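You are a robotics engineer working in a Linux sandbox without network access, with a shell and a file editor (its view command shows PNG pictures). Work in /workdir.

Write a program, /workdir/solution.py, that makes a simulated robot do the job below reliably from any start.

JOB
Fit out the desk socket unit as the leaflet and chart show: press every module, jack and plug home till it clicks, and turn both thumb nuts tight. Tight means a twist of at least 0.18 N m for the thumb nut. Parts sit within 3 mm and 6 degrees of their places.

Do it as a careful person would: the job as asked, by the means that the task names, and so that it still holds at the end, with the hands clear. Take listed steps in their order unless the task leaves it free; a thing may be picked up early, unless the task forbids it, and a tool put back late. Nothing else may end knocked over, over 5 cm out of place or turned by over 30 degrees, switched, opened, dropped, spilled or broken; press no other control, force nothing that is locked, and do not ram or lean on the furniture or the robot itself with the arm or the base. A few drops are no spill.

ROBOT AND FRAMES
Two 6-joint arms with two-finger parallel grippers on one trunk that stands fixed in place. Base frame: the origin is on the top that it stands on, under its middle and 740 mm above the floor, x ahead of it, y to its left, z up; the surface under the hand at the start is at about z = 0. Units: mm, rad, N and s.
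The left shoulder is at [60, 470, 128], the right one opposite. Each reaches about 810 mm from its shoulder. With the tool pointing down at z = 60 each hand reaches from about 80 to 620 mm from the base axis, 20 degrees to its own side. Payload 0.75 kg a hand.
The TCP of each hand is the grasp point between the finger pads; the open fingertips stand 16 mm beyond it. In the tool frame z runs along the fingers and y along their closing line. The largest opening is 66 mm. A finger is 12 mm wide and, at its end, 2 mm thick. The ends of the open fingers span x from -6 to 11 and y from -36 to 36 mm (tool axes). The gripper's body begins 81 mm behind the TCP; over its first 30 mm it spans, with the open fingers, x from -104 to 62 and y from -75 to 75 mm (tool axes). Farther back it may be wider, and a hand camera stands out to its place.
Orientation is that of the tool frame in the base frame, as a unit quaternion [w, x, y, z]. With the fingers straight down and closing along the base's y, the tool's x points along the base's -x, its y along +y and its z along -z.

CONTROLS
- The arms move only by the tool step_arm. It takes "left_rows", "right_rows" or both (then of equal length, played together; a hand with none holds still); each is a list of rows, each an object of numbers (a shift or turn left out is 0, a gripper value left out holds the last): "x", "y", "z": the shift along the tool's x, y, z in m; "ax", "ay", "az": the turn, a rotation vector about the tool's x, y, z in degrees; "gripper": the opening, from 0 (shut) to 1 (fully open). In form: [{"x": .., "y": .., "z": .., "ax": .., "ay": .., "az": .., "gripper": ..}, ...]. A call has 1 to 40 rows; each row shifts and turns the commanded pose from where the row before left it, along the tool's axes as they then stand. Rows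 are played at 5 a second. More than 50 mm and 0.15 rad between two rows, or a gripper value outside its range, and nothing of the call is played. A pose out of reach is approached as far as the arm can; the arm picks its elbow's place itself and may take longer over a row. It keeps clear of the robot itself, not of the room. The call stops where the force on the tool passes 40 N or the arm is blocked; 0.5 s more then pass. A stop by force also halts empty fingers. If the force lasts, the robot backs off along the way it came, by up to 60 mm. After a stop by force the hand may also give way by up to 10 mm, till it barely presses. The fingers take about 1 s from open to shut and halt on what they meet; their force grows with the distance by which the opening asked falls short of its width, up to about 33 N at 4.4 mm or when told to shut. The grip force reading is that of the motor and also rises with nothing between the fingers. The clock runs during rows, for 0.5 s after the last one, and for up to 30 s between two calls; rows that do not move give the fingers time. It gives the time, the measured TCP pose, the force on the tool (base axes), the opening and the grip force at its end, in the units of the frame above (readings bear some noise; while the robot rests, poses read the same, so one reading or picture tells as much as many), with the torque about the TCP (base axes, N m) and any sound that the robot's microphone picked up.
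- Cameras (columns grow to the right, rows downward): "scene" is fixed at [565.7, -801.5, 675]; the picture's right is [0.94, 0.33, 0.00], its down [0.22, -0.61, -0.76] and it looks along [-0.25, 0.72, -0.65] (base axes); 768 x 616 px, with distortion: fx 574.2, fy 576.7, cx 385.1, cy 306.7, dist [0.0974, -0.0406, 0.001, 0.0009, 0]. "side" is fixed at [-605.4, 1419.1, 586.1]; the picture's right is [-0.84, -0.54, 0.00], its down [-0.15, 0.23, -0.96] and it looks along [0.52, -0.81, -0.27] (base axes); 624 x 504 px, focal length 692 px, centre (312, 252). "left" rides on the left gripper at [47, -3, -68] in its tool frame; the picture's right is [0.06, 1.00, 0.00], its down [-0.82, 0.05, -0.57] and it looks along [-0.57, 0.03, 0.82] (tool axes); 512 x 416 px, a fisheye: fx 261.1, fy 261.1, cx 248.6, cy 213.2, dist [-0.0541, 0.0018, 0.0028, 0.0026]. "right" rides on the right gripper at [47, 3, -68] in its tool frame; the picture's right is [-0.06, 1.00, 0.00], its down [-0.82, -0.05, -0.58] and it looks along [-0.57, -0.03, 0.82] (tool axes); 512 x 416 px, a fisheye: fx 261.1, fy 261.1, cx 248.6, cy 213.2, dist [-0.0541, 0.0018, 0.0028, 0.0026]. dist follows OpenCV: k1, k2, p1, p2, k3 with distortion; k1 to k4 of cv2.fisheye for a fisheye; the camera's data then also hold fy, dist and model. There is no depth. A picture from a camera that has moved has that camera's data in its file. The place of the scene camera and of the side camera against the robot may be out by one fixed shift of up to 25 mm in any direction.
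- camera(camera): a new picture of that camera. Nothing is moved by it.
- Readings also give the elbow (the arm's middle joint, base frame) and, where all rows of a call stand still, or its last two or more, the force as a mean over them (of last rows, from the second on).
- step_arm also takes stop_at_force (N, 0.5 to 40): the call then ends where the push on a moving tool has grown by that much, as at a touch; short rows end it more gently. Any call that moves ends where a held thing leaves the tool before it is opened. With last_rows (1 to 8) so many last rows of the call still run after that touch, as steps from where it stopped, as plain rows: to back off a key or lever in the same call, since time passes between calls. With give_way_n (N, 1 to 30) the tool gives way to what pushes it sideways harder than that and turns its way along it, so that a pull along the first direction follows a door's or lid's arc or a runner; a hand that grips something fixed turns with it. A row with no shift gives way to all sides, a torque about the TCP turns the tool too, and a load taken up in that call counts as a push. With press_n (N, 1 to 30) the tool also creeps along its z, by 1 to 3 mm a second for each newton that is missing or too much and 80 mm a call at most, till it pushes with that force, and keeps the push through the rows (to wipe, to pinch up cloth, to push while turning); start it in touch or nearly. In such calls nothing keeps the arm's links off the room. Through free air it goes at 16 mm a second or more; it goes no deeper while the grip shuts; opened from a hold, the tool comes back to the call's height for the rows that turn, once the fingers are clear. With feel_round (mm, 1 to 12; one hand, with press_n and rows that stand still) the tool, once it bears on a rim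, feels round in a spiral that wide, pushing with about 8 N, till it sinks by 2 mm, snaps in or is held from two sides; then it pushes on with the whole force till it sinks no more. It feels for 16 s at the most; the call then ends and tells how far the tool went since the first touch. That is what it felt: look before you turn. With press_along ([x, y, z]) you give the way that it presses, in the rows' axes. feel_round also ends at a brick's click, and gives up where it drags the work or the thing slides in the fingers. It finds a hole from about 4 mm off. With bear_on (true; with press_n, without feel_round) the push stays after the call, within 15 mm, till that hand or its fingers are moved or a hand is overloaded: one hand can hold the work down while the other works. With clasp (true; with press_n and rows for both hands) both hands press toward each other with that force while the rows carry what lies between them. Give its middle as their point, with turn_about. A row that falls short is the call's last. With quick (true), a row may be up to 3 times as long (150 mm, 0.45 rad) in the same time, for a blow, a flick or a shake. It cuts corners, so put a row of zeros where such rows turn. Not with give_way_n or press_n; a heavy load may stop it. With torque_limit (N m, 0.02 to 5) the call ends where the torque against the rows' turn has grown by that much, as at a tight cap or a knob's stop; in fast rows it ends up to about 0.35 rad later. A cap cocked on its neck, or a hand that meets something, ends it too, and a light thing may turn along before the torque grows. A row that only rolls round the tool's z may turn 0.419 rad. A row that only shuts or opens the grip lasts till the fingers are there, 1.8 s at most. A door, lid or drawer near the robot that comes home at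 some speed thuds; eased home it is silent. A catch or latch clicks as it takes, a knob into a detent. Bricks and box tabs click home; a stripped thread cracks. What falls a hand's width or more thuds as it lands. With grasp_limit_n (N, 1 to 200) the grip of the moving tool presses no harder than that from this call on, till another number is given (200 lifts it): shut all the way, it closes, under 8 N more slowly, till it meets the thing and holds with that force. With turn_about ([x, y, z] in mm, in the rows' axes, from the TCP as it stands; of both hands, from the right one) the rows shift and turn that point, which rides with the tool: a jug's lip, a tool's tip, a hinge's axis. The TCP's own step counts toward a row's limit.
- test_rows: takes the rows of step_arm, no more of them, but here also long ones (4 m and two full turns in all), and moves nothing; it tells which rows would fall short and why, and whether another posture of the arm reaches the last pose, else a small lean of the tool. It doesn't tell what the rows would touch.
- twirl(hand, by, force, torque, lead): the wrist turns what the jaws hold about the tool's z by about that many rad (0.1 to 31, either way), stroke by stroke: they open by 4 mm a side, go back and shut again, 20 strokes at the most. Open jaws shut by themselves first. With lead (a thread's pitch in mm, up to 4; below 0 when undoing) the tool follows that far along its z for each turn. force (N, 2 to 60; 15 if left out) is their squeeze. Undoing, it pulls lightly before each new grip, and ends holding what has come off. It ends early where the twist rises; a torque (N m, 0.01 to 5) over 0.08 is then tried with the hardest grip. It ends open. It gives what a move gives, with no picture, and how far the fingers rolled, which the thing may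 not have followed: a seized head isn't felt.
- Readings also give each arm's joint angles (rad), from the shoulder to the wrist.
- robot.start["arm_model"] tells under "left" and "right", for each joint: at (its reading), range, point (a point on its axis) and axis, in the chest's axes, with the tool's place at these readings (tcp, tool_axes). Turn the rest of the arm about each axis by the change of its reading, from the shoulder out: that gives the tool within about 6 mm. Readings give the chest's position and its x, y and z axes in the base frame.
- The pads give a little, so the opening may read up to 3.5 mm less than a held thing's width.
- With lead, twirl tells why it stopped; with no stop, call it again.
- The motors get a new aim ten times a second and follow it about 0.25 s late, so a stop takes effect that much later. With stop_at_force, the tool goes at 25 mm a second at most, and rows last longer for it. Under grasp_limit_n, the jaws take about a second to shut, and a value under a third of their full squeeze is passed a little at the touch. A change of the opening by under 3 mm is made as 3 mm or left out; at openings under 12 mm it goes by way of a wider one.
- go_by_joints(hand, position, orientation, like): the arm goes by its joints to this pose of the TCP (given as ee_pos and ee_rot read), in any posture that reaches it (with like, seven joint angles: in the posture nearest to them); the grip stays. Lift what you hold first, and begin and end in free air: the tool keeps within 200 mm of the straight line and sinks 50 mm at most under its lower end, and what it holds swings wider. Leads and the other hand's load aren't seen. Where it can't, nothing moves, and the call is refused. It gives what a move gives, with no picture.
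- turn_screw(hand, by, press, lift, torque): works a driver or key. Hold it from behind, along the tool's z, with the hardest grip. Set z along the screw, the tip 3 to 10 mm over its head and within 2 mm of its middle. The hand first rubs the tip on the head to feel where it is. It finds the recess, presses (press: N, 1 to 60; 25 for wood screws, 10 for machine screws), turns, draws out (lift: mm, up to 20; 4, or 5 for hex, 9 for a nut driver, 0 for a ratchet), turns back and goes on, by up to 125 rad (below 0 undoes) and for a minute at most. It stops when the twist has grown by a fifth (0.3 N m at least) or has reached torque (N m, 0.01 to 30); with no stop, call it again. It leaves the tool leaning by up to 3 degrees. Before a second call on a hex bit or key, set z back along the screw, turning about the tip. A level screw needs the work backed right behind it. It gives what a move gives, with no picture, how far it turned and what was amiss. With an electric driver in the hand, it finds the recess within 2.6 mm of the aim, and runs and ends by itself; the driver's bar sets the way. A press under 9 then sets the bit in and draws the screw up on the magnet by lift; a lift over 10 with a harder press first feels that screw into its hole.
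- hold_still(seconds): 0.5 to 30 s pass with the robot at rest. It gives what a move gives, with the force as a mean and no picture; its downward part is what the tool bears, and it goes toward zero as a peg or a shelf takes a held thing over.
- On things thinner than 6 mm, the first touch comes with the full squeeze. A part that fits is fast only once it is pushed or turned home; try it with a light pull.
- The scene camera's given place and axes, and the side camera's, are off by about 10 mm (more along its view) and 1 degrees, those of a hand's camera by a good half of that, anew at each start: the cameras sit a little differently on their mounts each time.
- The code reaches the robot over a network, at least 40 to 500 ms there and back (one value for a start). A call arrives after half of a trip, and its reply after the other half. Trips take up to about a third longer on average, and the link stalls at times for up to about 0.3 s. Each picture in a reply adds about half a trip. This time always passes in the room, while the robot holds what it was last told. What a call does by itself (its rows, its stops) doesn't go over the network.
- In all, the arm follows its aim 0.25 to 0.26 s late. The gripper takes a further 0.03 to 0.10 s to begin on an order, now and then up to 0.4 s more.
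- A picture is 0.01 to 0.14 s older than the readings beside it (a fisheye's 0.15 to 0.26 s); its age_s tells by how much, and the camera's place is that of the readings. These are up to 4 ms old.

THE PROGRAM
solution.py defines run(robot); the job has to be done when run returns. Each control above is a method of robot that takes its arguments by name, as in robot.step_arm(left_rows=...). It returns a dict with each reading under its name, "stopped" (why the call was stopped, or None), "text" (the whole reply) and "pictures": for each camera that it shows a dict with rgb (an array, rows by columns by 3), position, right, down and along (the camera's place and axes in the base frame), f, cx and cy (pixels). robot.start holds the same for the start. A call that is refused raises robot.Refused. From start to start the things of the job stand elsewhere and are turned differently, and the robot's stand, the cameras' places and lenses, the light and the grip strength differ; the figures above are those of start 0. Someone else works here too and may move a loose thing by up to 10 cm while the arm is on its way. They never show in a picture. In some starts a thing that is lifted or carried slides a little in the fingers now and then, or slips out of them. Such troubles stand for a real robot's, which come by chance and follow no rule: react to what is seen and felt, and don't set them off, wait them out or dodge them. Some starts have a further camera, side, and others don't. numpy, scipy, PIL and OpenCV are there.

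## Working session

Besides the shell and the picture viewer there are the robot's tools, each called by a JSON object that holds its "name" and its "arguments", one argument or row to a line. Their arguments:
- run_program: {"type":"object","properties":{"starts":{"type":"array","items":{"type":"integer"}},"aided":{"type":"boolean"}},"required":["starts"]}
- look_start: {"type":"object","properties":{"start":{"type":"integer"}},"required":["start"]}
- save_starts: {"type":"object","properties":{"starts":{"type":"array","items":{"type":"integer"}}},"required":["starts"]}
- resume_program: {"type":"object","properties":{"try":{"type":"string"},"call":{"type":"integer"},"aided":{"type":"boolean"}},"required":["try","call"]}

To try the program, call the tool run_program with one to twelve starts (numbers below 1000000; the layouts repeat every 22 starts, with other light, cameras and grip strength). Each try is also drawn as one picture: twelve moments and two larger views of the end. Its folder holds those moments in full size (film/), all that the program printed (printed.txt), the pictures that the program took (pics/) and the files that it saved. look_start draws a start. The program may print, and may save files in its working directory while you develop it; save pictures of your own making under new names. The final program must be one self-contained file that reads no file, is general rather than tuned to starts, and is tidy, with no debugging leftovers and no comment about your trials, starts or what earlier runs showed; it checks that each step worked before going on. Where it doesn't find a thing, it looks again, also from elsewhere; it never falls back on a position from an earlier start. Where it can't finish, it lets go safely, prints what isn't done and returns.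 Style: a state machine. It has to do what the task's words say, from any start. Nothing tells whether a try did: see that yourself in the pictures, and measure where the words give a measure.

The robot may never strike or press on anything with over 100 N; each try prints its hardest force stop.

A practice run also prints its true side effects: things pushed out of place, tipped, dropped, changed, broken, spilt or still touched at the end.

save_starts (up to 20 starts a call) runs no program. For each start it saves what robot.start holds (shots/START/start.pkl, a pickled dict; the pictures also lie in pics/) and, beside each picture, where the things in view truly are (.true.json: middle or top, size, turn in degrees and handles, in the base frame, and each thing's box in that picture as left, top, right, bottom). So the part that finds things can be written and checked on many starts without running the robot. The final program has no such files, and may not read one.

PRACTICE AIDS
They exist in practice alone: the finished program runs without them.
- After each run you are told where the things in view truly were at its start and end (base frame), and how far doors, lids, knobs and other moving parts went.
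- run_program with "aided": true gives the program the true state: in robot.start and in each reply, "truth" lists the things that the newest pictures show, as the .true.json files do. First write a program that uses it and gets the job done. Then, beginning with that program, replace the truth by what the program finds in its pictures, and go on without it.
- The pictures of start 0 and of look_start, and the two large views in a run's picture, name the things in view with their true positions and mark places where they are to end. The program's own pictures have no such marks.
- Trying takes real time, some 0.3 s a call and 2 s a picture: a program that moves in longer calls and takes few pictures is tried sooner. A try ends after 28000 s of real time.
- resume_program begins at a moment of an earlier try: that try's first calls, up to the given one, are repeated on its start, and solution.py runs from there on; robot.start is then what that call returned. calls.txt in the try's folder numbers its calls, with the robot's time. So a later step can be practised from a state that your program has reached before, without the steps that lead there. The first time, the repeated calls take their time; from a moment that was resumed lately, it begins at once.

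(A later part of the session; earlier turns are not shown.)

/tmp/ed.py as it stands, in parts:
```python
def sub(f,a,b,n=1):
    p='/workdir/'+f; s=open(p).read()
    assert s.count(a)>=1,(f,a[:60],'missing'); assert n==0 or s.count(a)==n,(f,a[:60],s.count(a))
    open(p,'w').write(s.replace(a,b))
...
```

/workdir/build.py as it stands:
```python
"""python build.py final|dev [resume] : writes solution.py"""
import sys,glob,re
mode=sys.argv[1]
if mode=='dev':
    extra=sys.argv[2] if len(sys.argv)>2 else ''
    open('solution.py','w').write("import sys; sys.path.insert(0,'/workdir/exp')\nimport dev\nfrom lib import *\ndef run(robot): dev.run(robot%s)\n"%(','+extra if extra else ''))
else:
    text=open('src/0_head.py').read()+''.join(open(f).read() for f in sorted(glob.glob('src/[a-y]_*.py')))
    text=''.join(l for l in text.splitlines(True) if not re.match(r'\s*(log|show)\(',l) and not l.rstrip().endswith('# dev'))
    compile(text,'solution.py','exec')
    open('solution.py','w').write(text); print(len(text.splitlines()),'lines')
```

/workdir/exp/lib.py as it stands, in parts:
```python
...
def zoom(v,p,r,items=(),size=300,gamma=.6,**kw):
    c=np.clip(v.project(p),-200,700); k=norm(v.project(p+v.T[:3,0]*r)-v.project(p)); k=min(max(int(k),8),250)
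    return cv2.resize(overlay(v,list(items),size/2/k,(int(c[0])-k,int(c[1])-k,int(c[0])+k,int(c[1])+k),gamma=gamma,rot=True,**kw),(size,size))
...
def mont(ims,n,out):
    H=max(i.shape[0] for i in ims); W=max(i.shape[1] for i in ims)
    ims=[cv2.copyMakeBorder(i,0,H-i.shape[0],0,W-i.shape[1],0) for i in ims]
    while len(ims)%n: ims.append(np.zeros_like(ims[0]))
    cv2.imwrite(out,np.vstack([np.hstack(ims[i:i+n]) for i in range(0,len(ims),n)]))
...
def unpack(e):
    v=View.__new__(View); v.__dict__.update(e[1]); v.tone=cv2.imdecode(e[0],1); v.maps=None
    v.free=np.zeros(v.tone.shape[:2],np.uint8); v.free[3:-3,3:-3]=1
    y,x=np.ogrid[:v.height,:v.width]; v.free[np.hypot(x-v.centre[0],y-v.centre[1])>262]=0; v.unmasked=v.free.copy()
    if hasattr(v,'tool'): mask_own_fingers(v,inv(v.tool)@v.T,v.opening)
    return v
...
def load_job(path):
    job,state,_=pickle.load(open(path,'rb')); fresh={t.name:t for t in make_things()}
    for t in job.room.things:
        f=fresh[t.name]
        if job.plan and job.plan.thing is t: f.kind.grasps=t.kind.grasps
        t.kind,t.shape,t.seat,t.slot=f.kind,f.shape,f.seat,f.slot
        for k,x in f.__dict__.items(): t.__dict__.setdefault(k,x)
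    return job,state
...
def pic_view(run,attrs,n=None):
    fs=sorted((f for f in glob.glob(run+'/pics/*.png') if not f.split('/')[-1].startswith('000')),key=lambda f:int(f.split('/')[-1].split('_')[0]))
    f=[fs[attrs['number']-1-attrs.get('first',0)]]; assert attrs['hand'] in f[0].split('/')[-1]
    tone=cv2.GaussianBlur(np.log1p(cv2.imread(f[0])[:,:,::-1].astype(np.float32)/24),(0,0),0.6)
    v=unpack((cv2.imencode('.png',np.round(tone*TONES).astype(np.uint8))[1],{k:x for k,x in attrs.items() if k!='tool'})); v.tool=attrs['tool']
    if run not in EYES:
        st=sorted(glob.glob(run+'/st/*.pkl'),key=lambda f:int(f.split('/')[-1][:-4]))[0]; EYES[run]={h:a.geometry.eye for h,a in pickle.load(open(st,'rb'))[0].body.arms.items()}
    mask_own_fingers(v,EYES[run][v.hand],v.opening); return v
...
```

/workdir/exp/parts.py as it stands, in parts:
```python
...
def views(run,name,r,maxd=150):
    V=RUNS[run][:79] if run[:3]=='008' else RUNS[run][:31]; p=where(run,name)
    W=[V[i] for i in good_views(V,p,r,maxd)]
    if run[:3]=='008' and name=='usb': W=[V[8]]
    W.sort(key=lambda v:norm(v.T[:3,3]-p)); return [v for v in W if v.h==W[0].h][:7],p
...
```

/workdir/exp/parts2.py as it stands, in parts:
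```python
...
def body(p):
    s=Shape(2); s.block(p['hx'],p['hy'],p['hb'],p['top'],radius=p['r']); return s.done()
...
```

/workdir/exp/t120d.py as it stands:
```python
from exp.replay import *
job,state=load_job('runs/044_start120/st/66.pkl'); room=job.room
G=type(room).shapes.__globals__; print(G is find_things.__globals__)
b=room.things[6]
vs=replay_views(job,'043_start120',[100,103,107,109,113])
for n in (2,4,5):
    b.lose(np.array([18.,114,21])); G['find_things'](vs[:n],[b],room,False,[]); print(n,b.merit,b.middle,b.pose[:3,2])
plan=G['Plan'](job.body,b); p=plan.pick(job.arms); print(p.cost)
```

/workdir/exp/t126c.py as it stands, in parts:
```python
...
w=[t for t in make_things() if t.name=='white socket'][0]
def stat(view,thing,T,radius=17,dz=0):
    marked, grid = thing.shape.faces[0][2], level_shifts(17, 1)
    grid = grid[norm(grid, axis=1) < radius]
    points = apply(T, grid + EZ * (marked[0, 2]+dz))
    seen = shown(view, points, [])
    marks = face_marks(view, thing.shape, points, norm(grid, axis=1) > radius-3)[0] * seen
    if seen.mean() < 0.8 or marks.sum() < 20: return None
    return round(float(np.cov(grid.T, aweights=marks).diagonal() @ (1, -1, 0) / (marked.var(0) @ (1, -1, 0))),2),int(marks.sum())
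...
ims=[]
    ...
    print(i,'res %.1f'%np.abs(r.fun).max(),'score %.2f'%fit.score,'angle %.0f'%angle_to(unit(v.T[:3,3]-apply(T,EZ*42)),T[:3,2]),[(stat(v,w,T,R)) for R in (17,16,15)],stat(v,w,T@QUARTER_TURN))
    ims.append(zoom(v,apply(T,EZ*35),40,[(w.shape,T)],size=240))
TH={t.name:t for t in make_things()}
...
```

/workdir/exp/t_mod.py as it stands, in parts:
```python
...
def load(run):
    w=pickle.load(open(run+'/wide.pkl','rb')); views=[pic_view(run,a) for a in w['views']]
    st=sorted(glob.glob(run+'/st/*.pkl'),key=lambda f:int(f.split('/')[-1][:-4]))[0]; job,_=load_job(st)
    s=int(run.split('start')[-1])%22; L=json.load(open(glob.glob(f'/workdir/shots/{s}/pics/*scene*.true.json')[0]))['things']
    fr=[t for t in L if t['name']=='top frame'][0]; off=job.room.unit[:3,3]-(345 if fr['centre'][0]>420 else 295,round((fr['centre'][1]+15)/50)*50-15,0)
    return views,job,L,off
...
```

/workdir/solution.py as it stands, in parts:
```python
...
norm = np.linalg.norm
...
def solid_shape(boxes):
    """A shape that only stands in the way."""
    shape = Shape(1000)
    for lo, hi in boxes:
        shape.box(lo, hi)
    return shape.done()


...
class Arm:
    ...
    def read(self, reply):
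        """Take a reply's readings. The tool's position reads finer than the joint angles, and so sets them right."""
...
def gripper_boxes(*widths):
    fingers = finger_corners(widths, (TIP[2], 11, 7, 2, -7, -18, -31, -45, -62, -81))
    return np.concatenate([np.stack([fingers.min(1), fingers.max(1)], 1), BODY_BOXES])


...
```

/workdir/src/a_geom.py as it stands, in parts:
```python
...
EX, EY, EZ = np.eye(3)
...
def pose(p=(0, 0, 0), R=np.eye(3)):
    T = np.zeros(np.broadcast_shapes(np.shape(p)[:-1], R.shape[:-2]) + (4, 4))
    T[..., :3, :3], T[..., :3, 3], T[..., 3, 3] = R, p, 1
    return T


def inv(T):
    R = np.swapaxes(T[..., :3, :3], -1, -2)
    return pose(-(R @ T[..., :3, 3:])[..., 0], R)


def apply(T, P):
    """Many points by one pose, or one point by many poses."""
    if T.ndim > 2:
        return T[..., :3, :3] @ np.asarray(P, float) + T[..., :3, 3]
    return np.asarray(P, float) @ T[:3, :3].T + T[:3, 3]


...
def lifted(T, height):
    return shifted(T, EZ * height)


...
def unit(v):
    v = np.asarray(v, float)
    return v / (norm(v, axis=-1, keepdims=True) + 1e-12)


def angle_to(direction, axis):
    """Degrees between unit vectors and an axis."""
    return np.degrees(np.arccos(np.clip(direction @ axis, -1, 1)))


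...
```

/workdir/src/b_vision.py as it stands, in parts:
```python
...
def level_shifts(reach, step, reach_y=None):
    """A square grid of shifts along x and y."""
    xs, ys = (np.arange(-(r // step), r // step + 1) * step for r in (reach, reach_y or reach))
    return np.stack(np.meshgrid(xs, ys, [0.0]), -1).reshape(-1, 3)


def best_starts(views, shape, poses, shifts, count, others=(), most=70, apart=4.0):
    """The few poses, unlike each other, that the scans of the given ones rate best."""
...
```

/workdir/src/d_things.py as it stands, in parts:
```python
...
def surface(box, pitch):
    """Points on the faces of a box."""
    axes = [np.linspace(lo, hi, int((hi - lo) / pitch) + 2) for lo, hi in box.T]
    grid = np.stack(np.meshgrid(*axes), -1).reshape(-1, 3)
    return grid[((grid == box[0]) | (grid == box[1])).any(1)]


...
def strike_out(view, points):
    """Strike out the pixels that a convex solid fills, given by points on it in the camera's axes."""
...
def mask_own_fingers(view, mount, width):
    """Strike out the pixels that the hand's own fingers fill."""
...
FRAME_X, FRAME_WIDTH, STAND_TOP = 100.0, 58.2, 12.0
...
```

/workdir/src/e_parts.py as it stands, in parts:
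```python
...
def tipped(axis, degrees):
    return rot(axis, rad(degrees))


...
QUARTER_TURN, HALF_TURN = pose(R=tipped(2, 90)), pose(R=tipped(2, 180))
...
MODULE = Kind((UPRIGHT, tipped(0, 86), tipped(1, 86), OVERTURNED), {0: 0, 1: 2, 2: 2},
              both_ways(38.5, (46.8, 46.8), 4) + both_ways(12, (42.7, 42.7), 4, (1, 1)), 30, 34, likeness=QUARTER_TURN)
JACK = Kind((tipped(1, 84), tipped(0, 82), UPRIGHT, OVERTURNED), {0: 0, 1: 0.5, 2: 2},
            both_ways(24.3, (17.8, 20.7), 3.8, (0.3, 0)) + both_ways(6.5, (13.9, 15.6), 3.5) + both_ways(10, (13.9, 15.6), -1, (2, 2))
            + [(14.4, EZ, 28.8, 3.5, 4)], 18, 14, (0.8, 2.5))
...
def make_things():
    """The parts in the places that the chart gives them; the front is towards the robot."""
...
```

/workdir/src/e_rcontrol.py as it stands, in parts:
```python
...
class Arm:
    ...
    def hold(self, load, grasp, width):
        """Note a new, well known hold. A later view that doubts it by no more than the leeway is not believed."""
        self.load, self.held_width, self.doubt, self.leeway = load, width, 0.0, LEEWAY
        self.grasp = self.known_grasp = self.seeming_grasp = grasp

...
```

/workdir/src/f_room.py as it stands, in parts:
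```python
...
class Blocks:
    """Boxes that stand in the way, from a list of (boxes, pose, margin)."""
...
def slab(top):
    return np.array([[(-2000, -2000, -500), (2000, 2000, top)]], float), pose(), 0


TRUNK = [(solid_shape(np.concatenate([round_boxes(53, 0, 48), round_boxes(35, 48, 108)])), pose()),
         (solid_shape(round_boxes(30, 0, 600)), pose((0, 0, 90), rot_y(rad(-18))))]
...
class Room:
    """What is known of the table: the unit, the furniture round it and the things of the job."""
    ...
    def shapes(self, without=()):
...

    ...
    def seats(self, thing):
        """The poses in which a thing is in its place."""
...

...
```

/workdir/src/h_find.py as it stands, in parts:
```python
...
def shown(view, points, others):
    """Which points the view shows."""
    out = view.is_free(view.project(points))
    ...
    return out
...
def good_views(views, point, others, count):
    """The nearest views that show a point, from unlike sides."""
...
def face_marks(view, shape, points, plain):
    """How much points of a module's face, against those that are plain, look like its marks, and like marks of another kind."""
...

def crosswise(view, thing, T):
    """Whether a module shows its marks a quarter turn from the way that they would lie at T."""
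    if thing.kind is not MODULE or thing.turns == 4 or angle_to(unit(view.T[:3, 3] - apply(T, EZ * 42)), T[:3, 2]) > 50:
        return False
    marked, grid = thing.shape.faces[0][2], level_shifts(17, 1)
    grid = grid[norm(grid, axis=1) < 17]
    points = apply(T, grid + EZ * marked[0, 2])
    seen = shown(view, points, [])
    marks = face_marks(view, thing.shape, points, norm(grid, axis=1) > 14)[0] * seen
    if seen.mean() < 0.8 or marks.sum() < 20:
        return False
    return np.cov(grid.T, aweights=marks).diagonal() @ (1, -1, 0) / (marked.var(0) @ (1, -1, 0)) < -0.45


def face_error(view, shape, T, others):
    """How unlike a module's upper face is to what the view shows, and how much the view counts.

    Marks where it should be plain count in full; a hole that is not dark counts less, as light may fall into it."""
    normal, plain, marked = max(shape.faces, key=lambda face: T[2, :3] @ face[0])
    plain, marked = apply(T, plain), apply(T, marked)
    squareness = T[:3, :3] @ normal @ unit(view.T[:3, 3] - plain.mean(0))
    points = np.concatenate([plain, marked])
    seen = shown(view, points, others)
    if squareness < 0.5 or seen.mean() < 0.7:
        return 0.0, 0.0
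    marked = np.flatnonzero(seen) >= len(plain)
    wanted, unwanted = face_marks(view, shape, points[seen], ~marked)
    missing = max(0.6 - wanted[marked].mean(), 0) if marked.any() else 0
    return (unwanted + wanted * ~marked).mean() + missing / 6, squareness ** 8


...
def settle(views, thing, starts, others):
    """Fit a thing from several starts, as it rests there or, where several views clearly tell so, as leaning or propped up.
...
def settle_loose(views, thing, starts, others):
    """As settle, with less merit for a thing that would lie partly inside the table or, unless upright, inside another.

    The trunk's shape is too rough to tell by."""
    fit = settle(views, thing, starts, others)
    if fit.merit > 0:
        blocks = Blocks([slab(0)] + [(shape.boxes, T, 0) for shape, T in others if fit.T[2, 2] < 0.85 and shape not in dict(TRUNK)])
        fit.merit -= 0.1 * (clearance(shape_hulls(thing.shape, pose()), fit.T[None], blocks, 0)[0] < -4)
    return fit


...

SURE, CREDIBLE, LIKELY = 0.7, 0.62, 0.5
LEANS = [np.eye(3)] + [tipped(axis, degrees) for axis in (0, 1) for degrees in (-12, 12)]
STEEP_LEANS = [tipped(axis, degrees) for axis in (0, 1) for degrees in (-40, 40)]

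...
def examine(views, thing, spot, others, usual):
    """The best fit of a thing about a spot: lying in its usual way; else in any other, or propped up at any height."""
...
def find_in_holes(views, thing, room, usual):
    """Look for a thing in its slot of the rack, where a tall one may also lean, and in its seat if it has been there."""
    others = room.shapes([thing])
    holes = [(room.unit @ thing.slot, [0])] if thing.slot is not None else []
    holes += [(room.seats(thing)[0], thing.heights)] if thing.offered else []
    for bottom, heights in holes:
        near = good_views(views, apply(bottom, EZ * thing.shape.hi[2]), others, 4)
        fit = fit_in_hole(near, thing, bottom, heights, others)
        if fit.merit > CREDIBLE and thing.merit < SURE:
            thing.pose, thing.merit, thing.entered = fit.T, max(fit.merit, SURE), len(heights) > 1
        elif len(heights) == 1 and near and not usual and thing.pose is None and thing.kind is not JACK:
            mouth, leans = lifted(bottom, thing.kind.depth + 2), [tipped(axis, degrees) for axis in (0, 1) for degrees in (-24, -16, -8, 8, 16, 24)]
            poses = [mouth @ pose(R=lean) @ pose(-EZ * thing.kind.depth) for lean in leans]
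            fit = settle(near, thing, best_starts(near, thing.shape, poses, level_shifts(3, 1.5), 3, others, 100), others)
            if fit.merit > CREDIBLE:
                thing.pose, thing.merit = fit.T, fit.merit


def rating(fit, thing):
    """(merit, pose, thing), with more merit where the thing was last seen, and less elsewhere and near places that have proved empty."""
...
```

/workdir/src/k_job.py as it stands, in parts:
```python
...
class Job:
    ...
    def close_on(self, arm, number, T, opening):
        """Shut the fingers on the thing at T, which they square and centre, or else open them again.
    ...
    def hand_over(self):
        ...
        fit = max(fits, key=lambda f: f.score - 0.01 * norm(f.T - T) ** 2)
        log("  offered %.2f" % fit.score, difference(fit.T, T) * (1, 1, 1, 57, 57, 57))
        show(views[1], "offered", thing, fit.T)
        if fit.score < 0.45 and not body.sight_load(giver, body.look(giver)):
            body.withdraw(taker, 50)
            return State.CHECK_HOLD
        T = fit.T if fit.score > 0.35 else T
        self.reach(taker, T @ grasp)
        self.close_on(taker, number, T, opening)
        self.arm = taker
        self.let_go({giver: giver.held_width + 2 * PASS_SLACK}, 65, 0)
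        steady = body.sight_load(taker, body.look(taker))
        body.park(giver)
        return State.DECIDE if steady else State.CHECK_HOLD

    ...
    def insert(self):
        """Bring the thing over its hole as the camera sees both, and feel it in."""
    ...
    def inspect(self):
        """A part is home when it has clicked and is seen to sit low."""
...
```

View /workdir/v/a.png

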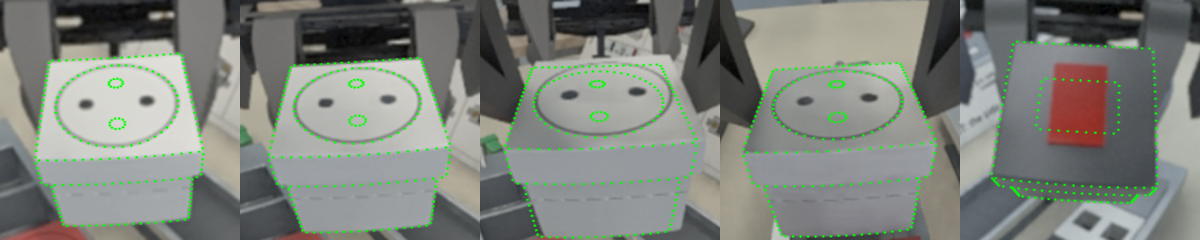

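```bash
cd /workdir && time python -m exp.t126 2>&1 | tail -14 | cut -c1-220; grep -n "heights" src/d_things.py src/e_parts.py | head; grep -n "def lose" -A12 src/*.py | cut -d- -f3-; sed -n 100,119p src/h_survey.py
```

```text
2 0.64 False (array([290.05, 187.06,  39.48]), array([-0.1 ,  0.08,  0.99]))
    0.63 0.26 [54.85 27.74 24.  ] [ 0. -0. -1.]
    0.61 0.35 [290.05 187.06  39.48] [-0.1   0.08  0.99]
    0.57 0.44 [284.6  176.08  27.93] [-0. -0. -1.]
    0.57 0.45 [284.59 176.06  27.88] [-0. -0. -1.]
4 0.50 False (array([52.21, 26.44, 30.4 ]), array([-0.16, -0.14,  0.98]))
    0.60 0.31 [61.09 38.94 34.06] [ 0.16  0.21 -0.97]
    0.59 0.28 [53.61 29.57 30.38] [0.8  0.6  0.07]
    0.58 0.29 [61.1  38.62 34.03] [ 0.16  0.2  -0.97]
    0.57 0.25 [55.76 27.11 30.45] [-0.02  1.    0.07]
true 0.34809471273639675 [292.47 182.02  55.21] [-0.02  0.04  1.  ] [-1.67]
[(0.65, 0.65, 0.48), (0.65, 0.65, 0.47), (0.6, 0.6, 0.38), (0.63, 0.64, 0.39)]
src/e_parts.py:63:        self.heights = np.arange(-NUT_TRAVEL if kind is NUT else 0, kind.depth, 1.3)
src/e_parts.py:92:    def lose(self, where):
        self.former_pose, self.pose, self.merit, self.last_seen, self.examined = self.pose, None, 0.0, where, set()
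        self.entered, self.clicked, self.home = False, False, False


def make_things():
    """The parts in the places that the chart gives them; the front is towards the robot."""
    modules = (("switch", "rocker", "black"), ("white socket", "socket", "white"), ("red socket", "socket", "red"),
               ("charging module", "usb", "grey"), ("black carrier", "carrier", "black"), ("white carrier", "carrier", "white"),
               ("blank module", "blank", "grey"))
    bays = {number: Thing(name, 1, MODULE, module_shape(face), colour, (0, bay_y(number), HOUSING_TOP - 30), turns=4 if face == "blank" else 2)
            for number, (name, face, colour) in enumerate(modules, 1)}
    front, back = -11.5, 11.5
    def glance(self, point, distance, taken, slant_cost=1.0):
        """A list with a picture of a point, unlike those taken, or an empty one if no hand gets there."""
        options = [(self.vantage(arm, point, distance, taken, slant_cost), arm) for arm in self.arms.values()]
        (goal, _), arm = min(options, key=lambda o: o[0][1] + norm(o[1].tool[:3, 3] - point) / 300)
        if goal is None:
            return []
        self.park(self.other(arm))
        self.travel(arm, goal, OPENING)
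        return [self.registered(self.look(arm))]

    def seek(self, things, around, views=()):
        """Look for things until they are sure: round a point, in the bays, then all over the table; closely where one may be."""
        room, views, neared = self.room, list(views), []
        hints = [apply(room.unit, (0, bay_y(k), 4)) for k in range(1, 8) if not any(t.home and t.seat[1] == bay_y(k) for t in room.things)]
        sights = [(bay, 175, 4.0) for bay in hints[::2]] + [(np.array([x, y * side, 0.0]), 200, 1.0) for x, y in SURVEY_POINTS for side in (1, -1)]
        if around is not None:
            around = around * (1, 1, 0)
            sights = [(around, 200, 1.0), (around, 145, 4.0), (around, 145, 2.0)] + sorted(sights, key=lambda sight: norm(sight[0] - around))
            spots = around + (7, 7, 0) @ rot_z(circle_steps(90))
            hints += list(spots + EZ * terrain(spots, [(UNIT, room.unit)]).min())
real	0m56.717s
user	0m56.677s
sys	0m0.122s
```

View /workdir/v/a.png

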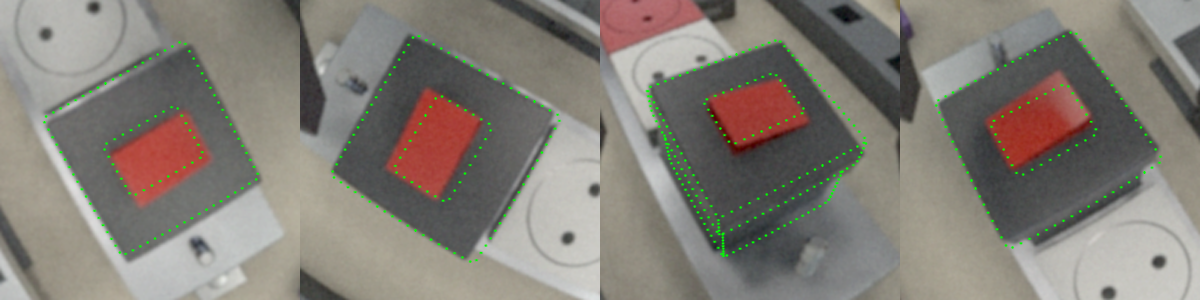

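```bash
cd /workdir && cat > exp/t126d.py <<'E'
from exp.lib import *
import time
room=Room(make_things()); room.unit=pose((295,35,0)); room.unexplored=[]
for t in room.things[1:7]: t.pose,t.home=room.seats(t)[0],True
room.things[1].pose=room.things[1].pose@QUARTER_TURN
s=room.things[0]; s.offered=True
T={t.name:t for t in room.things}
T['top frame'].pose=room.unit@pose((FRAME_X,0,STAND_TOP))
vs=[unpack(e) for e in pickle.load(open('v/126b.pkl','rb'))]
others=room.shapes([s]); bottom=room.seats(s)[0]; print(bottom[:3,3],s.kind.depth)
for n in (2,4):
    t0=time.time()
    near=good_views(vs[:n],apply(bottom,EZ*s.shape.hi[2]),others,4)
    leans=[tipped(0,a)@tipped(1,b) for a in range(-24,25,8) for b in range(-24,25,8)]
    poses=[lifted(bottom,h+42)@pose(R=l)@pose(-EZ*42) for h in range(12,37,4) for l in leans]
    st=best_starts(near,s.shape,poses,level_shifts(12,2),5,others,100)
    for S in st:
        f=settle(near,s,[S],others); print(n,'%.2f %.2f'%(f.merit,f.score),apply(f.T,s.shape.middle),f.T[:3,2])
    fit=settle(near,s,st,others); print(time.time()-t0)
mont([zoom(v,np.array([293,182,56.]),50,[(s.shape,fit.T)],size=300) for v in vs[:4]],4,'v/a.png')
E
python -m exp.t126d; grep -n "def best_starts" -A28 src/*.py | cut -d- -f3-
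```

```text
[295. 179.   8.] 30
2 0.74 0.47 [294.24 182.3   56.17] [-0.14  0.14  0.98]
2 0.69 0.49 [295.26 182.11  58.13] [-0.22  0.16  0.96]
2 0.72 0.51 [293.19 182.57  54.44] [-0.06  0.14  0.99]
2 0.73 0.51 [292.7  182.87  54.32] [-0.03  0.13  0.99]
2 0.71 0.48 [293.53 182.6   54.71] [-0.09  0.14  0.99]
1.8110432624816895
4 0.72 0.50 [293.68 181.96  55.15] [-0.1   0.17  0.98]
4 0.71 0.51 [293.51 182.06  54.88] [-0.08  0.17  0.98]
4 0.66 0.37 [291.65 182.9   55.82] [0.04 0.12 0.99]
4 0.66 0.40 [294.89 182.32  56.75] [-0.19  0.15  0.97]
4 0.63 0.37 [291.53 183.84  55.26] [0.05 0.08 1.  ]
3.5921950340270996
src/b_vision.py:359:def best_starts(views, shape, poses, shifts, count, others=(), most=70, apart=4.0):
    """The few poses, unlike each other, that the scans of the given ones rate best."""
    rated = []
    for T in poses:
        scores = scan(views, shape, T, shifts, others, most)
        rated += [(scores[i], shifted(T, shifts[i])) for i in np.argsort(-scores)[:1 + len(shifts) // 100]]
    starts = []
    for _, T in sorted(rated, key=lambda r: -r[0]):
        if len(starts) < count and all(shape.apart(T, S) > apart for S in starts):
            starts.append(T)
    return starts


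def best_fit(views, shape, starts, firmness, others=(), **options):
    return max((fit_shape(views, shape, T, firmness, others, **options) for T in starts), key=lambda fit: fit.score)


def turned(T, point, degrees):
    """T turned about the upright through a point, by each of some angles."""
    return pose(point, rot_z(rad(degrees))) @ pose(-np.asarray(point)) @ T


# ---------------------------------------------------------------- colours

# Red less green, blue less green and brightness, in logarithmic tones against the table's: each a mean and a spread.
COLOURS = {"table": ((0, 0, -0.1), (0.025, 0.028, 0.35)), "white": ((-0.035, 0.08, 0.12), (0.025, 0.03, 0.25)),
           "grey": ((-0.06, 0.125, -0.25), (0.025, 0.03, 0.25)), "red": ((0.66, 0.05, -0.7), (0.18, 0.06, 0.36)),
           "black": ((-0.04, 0.1, -0.95), (0.03, 0.045, 0.35)), "yellow": ((0.135, -0.62, -0.45), (0.06, 0.24, 0.5)),
           "orange": ((0.46, -0.35, -0.5), (0.08, 0.16, 0.42)), "green": ((-0.55, -0.26, -0.65), (0.19, 0.12, 0.42)),
```

View /workdir/v/a.png

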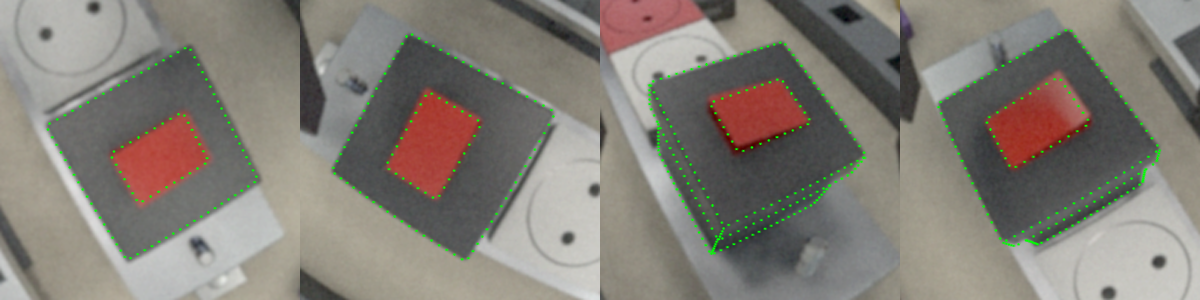

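```bash
cd /workdir && cp -r src old/src_1958 && python - <<'E'
import sys; sys.path.insert(0,'exp')
from ed import sub
import inspect; print(inspect.getsource(sub))
E
cat exp/treg2.py; grep -n "def tipped" -A4 src/*.py | cut -d- -f3-
```

```text
def sub(f,a,b,n=1):
    p='/workdir/'+f; s=open(p).read()
    assert s.count(a)>=1,(f,a[:60],'missing'); assert n==0 or s.count(a)==n,(f,a[:60],s.count(a))
    open(p,'w').write(s.replace(a,b))

import sys; sys.path.insert(0,'exp')
from lib import *
import lib,time
runs=[r for r in sorted(glob.glob('runs/03[89]_start*')) if os.path.exists(r+'/views.pkl') and os.path.isdir(r+'/st') and os.listdir(r+'/st')]
for r in ['runs/'+x for x in sys.argv[1:]]:
    line=next((l for l in open(r+'/log.txt') if ' unit ' in l),'')
    names=re.findall(r'\(([a-z ]+), [\d.]+\)',line)
    if not names: continue
    n=min(int(f[:-4]) for f in os.listdir(r+'/st')); job,state=load_job(f'{r}/st/{n}.pkl'); room=job.room
    vs=[]
    try:
      with open(r+'/views.pkl','rb') as f:
        for k in range(60):
            try: d=pickle.load(f)
            except EOFError: break
            if d['call']>n: break
            v=pic_view(r,d); v.free=v.unmasked.copy(); mask_own_fingers(v,job.body.arms[v.hand].geometry.eye,v.opening)
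            [strike_out(v, apply(inv(v.T) @ T, surface(box + [[-m], [m]], 25))) for boxes,T,m in v.limbs for box in boxes]; vs.append(v)
    except Exception as e: print(r,'skip',repr(e)[:60]); continue
    for t in (t for t in room.things if t.name in names):
        old=(t.pose,t.merit); t.lose(None); t.former_pose=None; t0=time.time()
        find_things(vs,[t],room,False,[apply(room.unit,(0,bay_y(k),4)) for k in range(1,8)])
        print(r[5:],len(vs),t.name,'old %.2f'%old[1],None if old[0] is None else (apply(old[0],t.shape.middle).round(),old[0][2,:3]),'new %.2f'%t.merit,None if t.pose is None else (t.middle.round(),t.pose[2,:3]),'%.0fs'%(time.time()-t0),flush=True)
        t.pose,t.merit=old
src/e_parts.py:5:def tipped(axis, degrees):
    return rot(axis, rad(degrees))


FRAME_STEP = 3
```

```bash
cd /workdir && python - <<'E'
import sys; sys.path.insert(0,'exp')
from ed import sub
F='src/h_find.py'
sub(F,'''    """Whether a module shows its marks a quarter turn from the way that they would lie at T."""
    if thing.kind is not MODULE or thing.turns == 4 or angle_to(unit(view.T[:3, 3] - apply(T, EZ * 42)), T[:3, 2]) > 50:
''','''    """Whether a module shows its marks a quarter turn from the way that they would lie at T; a slanted view must show it more clearly."""
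    slant = angle_to(unit(view.T[:3, 3] - apply(T, EZ * 42)), T[:3, 2])
    if thing.kind is not MODULE or thing.turns == 4 or slant > 65:
''')
sub(F,"(marked.var(0) @ (1, -1, 0)) < -0.45","(marked.var(0) @ (1, -1, 0)) < -max(0.45, (slant - 32) / 40)")
sub(F,'''    """As settle, with less merit for a thing that would lie partly inside the table or, unless upright, inside another.

    The trunk's shape is too rough to tell by."""
    fit = settle(views, thing, starts, others)
    if fit.merit > 0:
        blocks = Blocks([slab(0)] + [(shape.boxes, T, 0) for shape, T in others if fit.T[2, 2] < 0.85 and shape not in dict(TRUNK)])
''','''    """As settle, with less merit for a thing that would lie partly inside the table or, unless upright, inside another.

    The trunk's shape is rough, so only lying deep inside it counts."""
    fit = settle(views, thing, starts, others)
    if fit.merit > 0:
        solids = [(shape.boxes, T, 0) for shape, T in others if fit.T[2, 2] < 0.85 and shape not in dict(TRUNK)]
        blocks = Blocks([slab(0)] + solids + [(shape.boxes, T, -10) for shape, T in TRUNK])
''')
sub(F,'''SURE, CREDIBLE, LIKELY = 0.7''','''def fit_askew(views, thing, bottom, heights, leans, others):
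    """Fit a thing that leans in the mouth of a hole, at about one of some heights over the pose bottom."""
    mouth = lifted(bottom, thing.kind.depth + 2)
    poses = [mouth @ pose(R=lean) @ pose(EZ * (height - thing.kind.depth)) for lean in leans for height in heights]
    return settle(views, thing, best_starts(views, thing.shape, poses, level_shifts(3, 1.5), 3, others, 100), others)


SURE, CREDIBLE, LIKELY = 0.7''')
sub(F,'''STEEP_LEANS = [''','''SLOT_LEANS = [tipped(axis, degrees) for axis in (0, 1) for degrees in (-24, -16, -8, 8, 16, 24)]
BAY_LEANS = [tipped(0, along) @ tipped(1, across) for along in range(-20, 21, 5) for across in range(-20, 21, 5)]
STEEP_LEANS = [''')
sub(F,'''    """Look for a thing in its slot of the rack, where a tall one may also lean, and in its seat if it has been there."""''',
'''    """Look for a thing in its slot of the rack, where a tall one may lean, and in its seat if it has been there, where a module may jam."""''')
sub(F,'''        elif len(heights) == 1 and near and not usual and thing.pose is None and thing.kind is not JACK:
            mouth, leans = lifted(bottom, thing.kind.depth + 2), [tipped(axis, degrees) for axis in (0, 1) for degrees in (-24, -16, -8, 8, 16, 24)]
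            poses = [mouth @ pose(R=lean) @ pose(-EZ * thing.kind.depth) for lean in leans]
            fit = settle(near, thing, best_starts(near, thing.shape, poses, level_shifts(3, 1.5), 3, others, 100), others)
            if fit.merit > CREDIBLE:
                thing.pose, thing.merit = fit.T, fit.merit
''','''        elif len(heights) == 1 and near and not usual and thing.pose is None and thing.kind is not JACK:
            fit = fit_askew(near, thing, bottom, heights, SLOT_LEANS, others)
            if fit.merit > CREDIBLE:
                thing.pose, thing.merit = fit.T, fit.merit
        elif len(near) > 1 and thing.kind is MODULE and thing.merit < SURE:
            fit = fit_askew(near, thing, bottom, heights[-1:10:-3], BAY_LEANS, others)
            if fit.merit > max(thing.merit, SURE - 0.03):
                thing.pose, thing.merit = fit.T, fit.merit
''')
sub('src/k_job.py','''        self.close_on(taker, number, T, opening)
''','''        self.close_on(taker, number, T, opening)
        if fit.score > 0.4 and any(crosswise(view, thing, T) for view in views):
            taker.hold(thing, taker.known_grasp @ QUARTER_TURN, taker.held_width)
''')
E
grep -n "def hold" -A8 src/c_arm.py; grep -n "slot" src/e_parts.py | head -5; (time python -m exp.t126 2>&1 | head -10 | cut -c1-160) 2>&1 & (python -m exp.t120d 2>&1 | tail -5 | cut -c1-160); wait
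```

```text
56:    turns is how often it looks alike in a full turn about its z, and slot its pose when it stands in the rack.
60:    def __init__(self, name, step, kind, shape, colour, seat, host=None, turns=2, slot=None):
62:        self.seat, self.host, self.turns, self.slot = np.array(seat, float), host, turns, slot
111:    jacks = [plugged(colour + " jack", 2, JACK, jack_shape(port), colour, bays[number], x, slot=pose((RACK_X, 75 + 50 * k, RACK_TOP - JACK.depth)))
119:        plugged("memory stick", 6, STICK, dongle_shape((4.3, 11.5, 9), (9, 18, 49), 2), "red", bays[4], back, slot=pose((RACK_X, 20, 15))),
              ~~~~~~~~^^^^^^^^^^^^^^^^^^^^^^^^^^^^^^^
  File "/workdir/exp/lib.py", line 46, in load_job
    job,state,_=pickle.load(open(path,'rb')); fresh={t.name:t for t in make_things()}
                ~~~~~~~~~~~^^^^^^^^^^^^^^^^^
ModuleNotFoundError: No module named 'lib'
2 0.73 False (array([293.3 , 183.66,  55.84]), array([-0.09,  0.09,  0.99]))
4 0.74 False (array([293.54, 181.98,  55.17]), array([-0.09,  0.17,  0.98]))
true 0.34809471273639675 [292.47 182.02  55.21] [-0.02  0.04  1.  ] [-1.67]
[(0.65, 0.65, 0.48), (0.65, 0.65, 0.47), (0.6, 0.6, 0.38), (0.63, 0.64, 0.39)]

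real	0m5.150s
user	0m5.054s
sys	0m0.107s
```

```bash
cd /workdir && cat > exp/taskew.py <<'E'
import sys; sys.path.insert(0,'exp')
from lib import *
import time
runs=[r for r in sorted(glob.glob('runs/03[89]_start*')) if os.path.exists(r+'/views.pkl') and os.path.isdir(r+'/st') and os.listdir(r+'/st')][int(sys.argv[1])::2]
t00=time.time()
for r in runs:
    if time.time()-t00>200: break
    ns=sorted(int(f[:-4]) for f in os.listdir(r+'/st'))
    n=ns[0]; job,state=load_job(f'{r}/st/{n}.pkl'); room=job.room; vs=[]
    try:
      with open(r+'/views.pkl','rb') as f:
        for k in range(60):
            try: d=pickle.load(f)
            except EOFError: break
            if d['call']>n: break
            v=pic_view(r,d); v.free=v.unmasked.copy(); mask_own_fingers(v,job.body.arms[v.hand].geometry.eye,v.opening)
            [strike_out(v, apply(inv(v.T) @ T, surface(box + [[-m], [m]], 25))) for boxes,T,m in v.limbs for box in boxes]; vs.append(v)
    except Exception as e: print(r,'skip',repr(e)[:60]); continue
    out=[]
    for t in room.things[:7]:
        others=room.shapes([t]); bottom=room.seats(t)[0]
        near=good_views(vs,apply(bottom,EZ*t.shape.hi[2]),others,2)
        if len(near)>1: out.append('%.2f'%fit_askew(near,t,bottom,t.heights[-1:10:-3],BAY_LEANS,others).merit)
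    print(r[5:],len(vs),' '.join(out),flush=True)
E
sed -i '1s/.*/import sys; sys.path.insert(0,"exp"); import lib\nfrom exp.replay import */' exp/t120d.py
(PYTHONPATH=. python exp/t120d.py 2>&1 | tail -5 | cut -c1-160; python exp/taskew.py 0 2>&1 | tail -14) & python exp/taskew.py 1 2>&1 | tail -14; wait
```

```text
    for _f in sorted(glob.glob('/workdir/src/[a-y]_*.py')): exec(compile(open(_f).read(),_f,'exec'))
                                                            ~~~~^^^^^^^^^^^^^^^^^^^^^^^^^^^^^^^^^^^^
  File "/workdir/src/a_geom.py", line 8, in <module>
    import cv2
ModuleNotFoundError: No module named 'cv2'
038_start66 30 0.36 0.11 -0.14 0.30 0.37 0.31 0.18
038_start71 30 -0.15 0.30 -0.15 0.21 0.38 0.27 0.40
038_start78 30 -0.16 -0.05 -0.03 0.17 0.34 0.27 0.18
038_start80 30 0.21 0.24 -0.07 0.30 0.40 0.29 0.23
038_start82 30 -0.10 0.10 -0.02 0.33 0.32 0.17 0.29
038_start86 41 -0.01 0.21 -0.11 0.30 0.31 0.48 0.41
039_start83 30 0.12 0.43 -0.05 0.22 0.32 0.29 0.27
039_start89 30 0.14 0.10 -0.07 0.18 0.33 0.35 0.17
039_start91 30 -0.11 0.01 -0.34 0.22 0.42 0.25 0.21
039_start94 30 0.22 0.12 -0.27 0.16 0.28 0.29 0.26
039_start96 30 -0.12 0.00 -0.11 0.23 0.38 0.28 0.32
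039_start98 30 -0.32 -0.12 -0.11 0.23 0.40 0.24 0.07
038_start67 30 0.03 0.49 -0.14 0.17 0.34 0.29 0.27
038_start73 30 0.00 -0.03 -0.28 0.20 0.40 0.27 0.33
038_start79 30 0.29 0.55 -0.14 -0.02 0.35 0.32 0.31
038_start81 37 0.18 -0.05 -0.25 0.10 0.30 0.42 0.20
038_start84 30 -0.03 0.05 -0.05 0.19 0.34 0.29 0.27
038_start87 30 -0.21 -0.05 -0.09 0.04 0.40 0.33 0.24
039_start85 30 0.01 0.03 -0.07 0.26 0.36 0.27 0.32
039_start90 49 0.10 0.04 -0.15 0.43 0.32 0.38 0.06
039_start92 30 0.05 -0.05 -0.21 0.22 0.35 0.34 0.33
039_start95 30 0.21 0.02 -0.26 0.37 0.34 0.25 0.15
039_start97 30 -0.11 -0.02 -0.13 0.20 0.38 0.33 0.18
039_start99 30 -0.03 0.00 -0.01 0.15 0.35 0.31 0.29
```

```bash
cd /workdir && python - <<'E'
import sys; sys.path.insert(0,'exp')
from ed import sub
sub('src/h_find.py','''            if fit.merit > max(thing.merit, SURE - 0.03):
                thing.pose, thing.merit = fit.T, fit.merit
''','''            if fit.merit > max(thing.merit, SURE - 0.03):
                fit = max(fit, examine(views, thing, bottom[:3, 3], others, False), key=lambda f: f.merit)
                thing.pose, thing.merit = fit.T, fit.merit
''')
E
(PYTHONPATH=.:$PYTHONPATH python exp/t120d.py 2>&1 | tail -5 | cut -c1-160) & (time python -m exp.t126 2>&1 | grep -v "^    " | head -2 | cut -c1-160) 2>&1; wait; grep -n "def hold" -A8 src/*.py | cut -d- -f3-
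```

```text
2 0.73 False (array([293.3 , 183.66,  55.84]), array([-0.09,  0.09,  0.99]))
4 0.74 False (array([293.54, 181.98,  55.17]), array([-0.09,  0.17,  0.98]))

real	0m22.504s
user	0m21.913s
sys	0m0.112s
False
2 0.6230803345004547 [38.48 61.66 22.51] [-0.29 -0.96  0.05]
4 0.6847151350671958 [38.48 61.54 22.5 ] [-0.29 -0.96  0.05]
5 0.6983340576242212 [38.5 61.6 22.4] [-0.28 -0.96  0.05]
12.116637766421421
src/e_rcontrol.py:31:    def hold(self, load, grasp, width):
        """Note a new, well known hold. A later view that doubts it by no more than the leeway is not believed."""
        self.load, self.held_width, self.doubt, self.leeway = load, width, 0.0, LEEWAY
        self.grasp = self.known_grasp = self.seeming_grasp = grasp

    def read(self, reply):
        """Take a reply's readings. The tool's position reads finer than the joint angles, and so sets them right."""
        angles = np.delete(reply[self.hand + "_joint angles"], 2)
        points, axes, T = chain(self.hand, angles)

src/k_job.py:642:    def holders(self):
        return [arm for arm in self.arms if arm.load]

    def recover(self):
        """Back off, and see what the hands still hold."""
        body = self.body
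        body.call("hold_still", seconds=1.0)
        if self.thing and self.attempt:
            self.thing.mishaps.append(self.attempt)
```

```bash
cd /workdir && python - <<'E'
import sys; sys.path.insert(0,'exp')
from ed import sub
sub('src/h_find.py','def crosswise(view, thing, T):','def crosswise(view, thing, T, others=()):')
sub('src/h_find.py','''    seen = shown(view, points, [])
    marks = face_marks(view, thing.shape, points, norm(grid, axis=1) > 14)[0] * seen''','''    seen = shown(view, points, others)
    marks = face_marks(view, thing.shape, points, norm(grid, axis=1) > 14)[0] * seen''')
sub('src/k_job.py','any(crosswise(view, thing, T) for view in views)','any(crosswise(view, thing, T, hand) for view in views)')
E
grep -n "^def hidden" -A14 src/*.py | cut -d- -f3-
cat >> exp/t126c.py <<'E'
E
python - <<'E'
s=open('/workdir/exp/t126c.py').read()
s=s.replace("    ims.append(zoom(v,apply(T,EZ*35),40,[(w.shape,T)]","    print('   crosswise',crosswise(v,w,T),crosswise(v,w,T@QUARTER_TURN),crosswise(v,w,T,[(solid_shape(gripper_boxes(46)),T@pose((0,0,10)))]))\n    ims.append(zoom(v,apply(T,EZ*35),40,[(w.shape,T)]")
open('/workdir/exp/t126c.py','w').write(s)
E
python exp/t126c.py 2>&1 | grep -v "^\[" | cut -c1-120; python build.py final && python exp/lint.py; diff old/solution_GOOD_045.py solution.py
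```

```text
src/b_vision.py:218:def hidden(view, points, others):
    """Which points lie behind one of the other things."""
    out = np.zeros(len(points), bool)
    for shape, T in in_sight(view, points, others):
        back = inv(T)
        eye, local = apply(back, view.T[:3, 3]), apply(back, points)
        maybe = np.flatnonzero(shaded(eye, local, np.array([[shape.lo - 1, shape.hi + 1]])))
        out[maybe] |= shaded(eye, local[maybe], shape.cores)
    return out


def seen_points(view, shape, T, others=(), most=600):
    """Indices of the edge points of a shape at T that the view shows."""
    eye = apply(inv(T), view.T[:3, 3])
    index = np.flatnonzero(shape.facing(eye))
365 res 1.2 score 0.60 angle 47 [(-1.12, 39), (-1.12, 39), (-1.12, 39)] (1.12, 39)
   crosswise True False True
368 res 1.5 score 0.58 angle 54 [(-1.1, 37), (-1.1, 37), (-1.1, 37)] (1.1, 37)
   crosswise True False True
374 res 2.2 score 0.31 angle 60 [(-1.3, 54), (-1.32, 53), (-1.32, 52)] (1.3, 54)
   crosswise True False True
380 res 3.5 score 0.53 angle 59 [(-1.14, 41), (-1.14, 41), (-1.14, 41)] (1.14, 41)
   crosswise True False True
2966 lines
unused top ['run']
unused attrs []
longest [146, 146, 147, 147, 148] 0
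1582,1584c1582,1585
< def crosswise(view, thing, T):
<     """Whether a module shows its marks a quarter turn from the way that they would lie at T."""
<     if thing.kind is not MODULE or thing.turns == 4 or angle_to(unit(view.T[:3, 3] - apply(T, EZ * 42)), T[:3, 2]) > 50:
---
> def crosswise(view, thing, T, others=()):
>     """Whether a module shows its marks a quarter turn from the way that they would lie at T; a slanted view must show it more clearly."""
>     slant = angle_to(unit(view.T[:3, 3] - apply(T, EZ * 42)), T[:3, 2])
>     if thing.kind is not MODULE or thing.turns == 4 or slant > 65:
1589c1590
<     seen = shown(view, points, [])
---
>     seen = shown(view, points, others)
1593c1594
<     return np.cov(grid.T, aweights=marks).diagonal() @ (1, -1, 0) / (marked.var(0) @ (1, -1, 0)) < -0.45
---
>     return np.cov(grid.T, aweights=marks).diagonal() @ (1, -1, 0) / (marked.var(0) @ (1, -1, 0)) < -max(0.45, (slant - 32) / 40)
1657c1658
<     The trunk's shape is too rough to tell by."""
---
>     The trunk's shape is rough, so only lying deep inside it counts."""
1660c1661,1662
<         blocks = Blocks([slab(0)] + [(shape.boxes, T, 0) for shape, T in others if fit.T[2, 2] < 0.85 and shape not in dict(TRUNK)])
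---
>         solids = [(shape.boxes, T, 0) for shape, T in others if fit.T[2, 2] < 0.85 and shape not in dict(TRUNK)]
>         blocks = Blocks([slab(0)] + solids + [(shape.boxes, T, -10) for shape, T in TRUNK])
1674a1677,1683
> def fit_askew(views, thing, bottom, heights, leans, others):
>     """Fit a thing that leans in the mouth of a hole, at about one of some heights over the pose bottom."""
>     mouth = lifted(bottom, thing.kind.depth + 2)
>     poses = [mouth @ pose(R=lean) @ pose(EZ * (height - thing.kind.depth)) for lean in leans for height in heights]
>     return settle(views, thing, best_starts(views, thing.shape, poses, level_shifts(3, 1.5), 3, others, 100), others)
> 
> 
1676a1686,1687
> SLOT_LEANS = [tipped(axis, degrees) for axis in (0, 1) for degrees in (-24, -16, -8, 8, 16, 24)]
> BAY_LEANS = [tipped(0, along) @ tipped(1, across) for along in range(-20, 21, 5) for across in range(-20, 21, 5)]
1728c1739
<     """Look for a thing in its slot of the rack, where a tall one may also lean, and in its seat if it has been there."""
---
>     """Look for a thing in its slot of the rack, where a tall one may lean, and in its seat if it has been there, where a module may jam."""
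1738,1740c1749
<             mouth, leans = lifted(bottom, thing.kind.depth + 2), [tipped(axis, degrees) for axis in (0, 1) for degrees in (-24, -16, -8, 8, 16, 24)]
<             poses = [mouth @ pose(R=lean) @ pose(-EZ * thing.kind.depth) for lean in leans]
<             fit = settle(near, thing, best_starts(near, thing.shape, poses, level_shifts(3, 1.5), 3, others, 100), others)
---
>             fit = fit_askew(near, thing, bottom, heights, SLOT_LEANS, others)
1742a1752,1756
>         elif len(near) > 1 and thing.kind is MODULE and thing.merit < SURE:
>             fit = fit_askew(near, thing, bottom, heights[-1:10:-3], BAY_LEANS, others)
>             if fit.merit > max(thing.merit, SURE - 0.03):
>                 fit = max(fit, examine(views, thing, bottom[:3, 3], others, False), key=lambda f: f.merit)
>                 thing.pose, thing.merit = fit.T, fit.merit
2596a2611,2612
>         if fit.score > 0.4 and any(crosswise(view, thing, T, hand) for view in views):
>             taker.hold(thing, taker.known_grasp @ QUARTER_TURN, taker.held_width)
```

```bash
cd /workdir && cp solution.py old/solution_046.py && rm -rf old/src_2002 && cp -r src old/src_2002
```

```text
(no output)
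```

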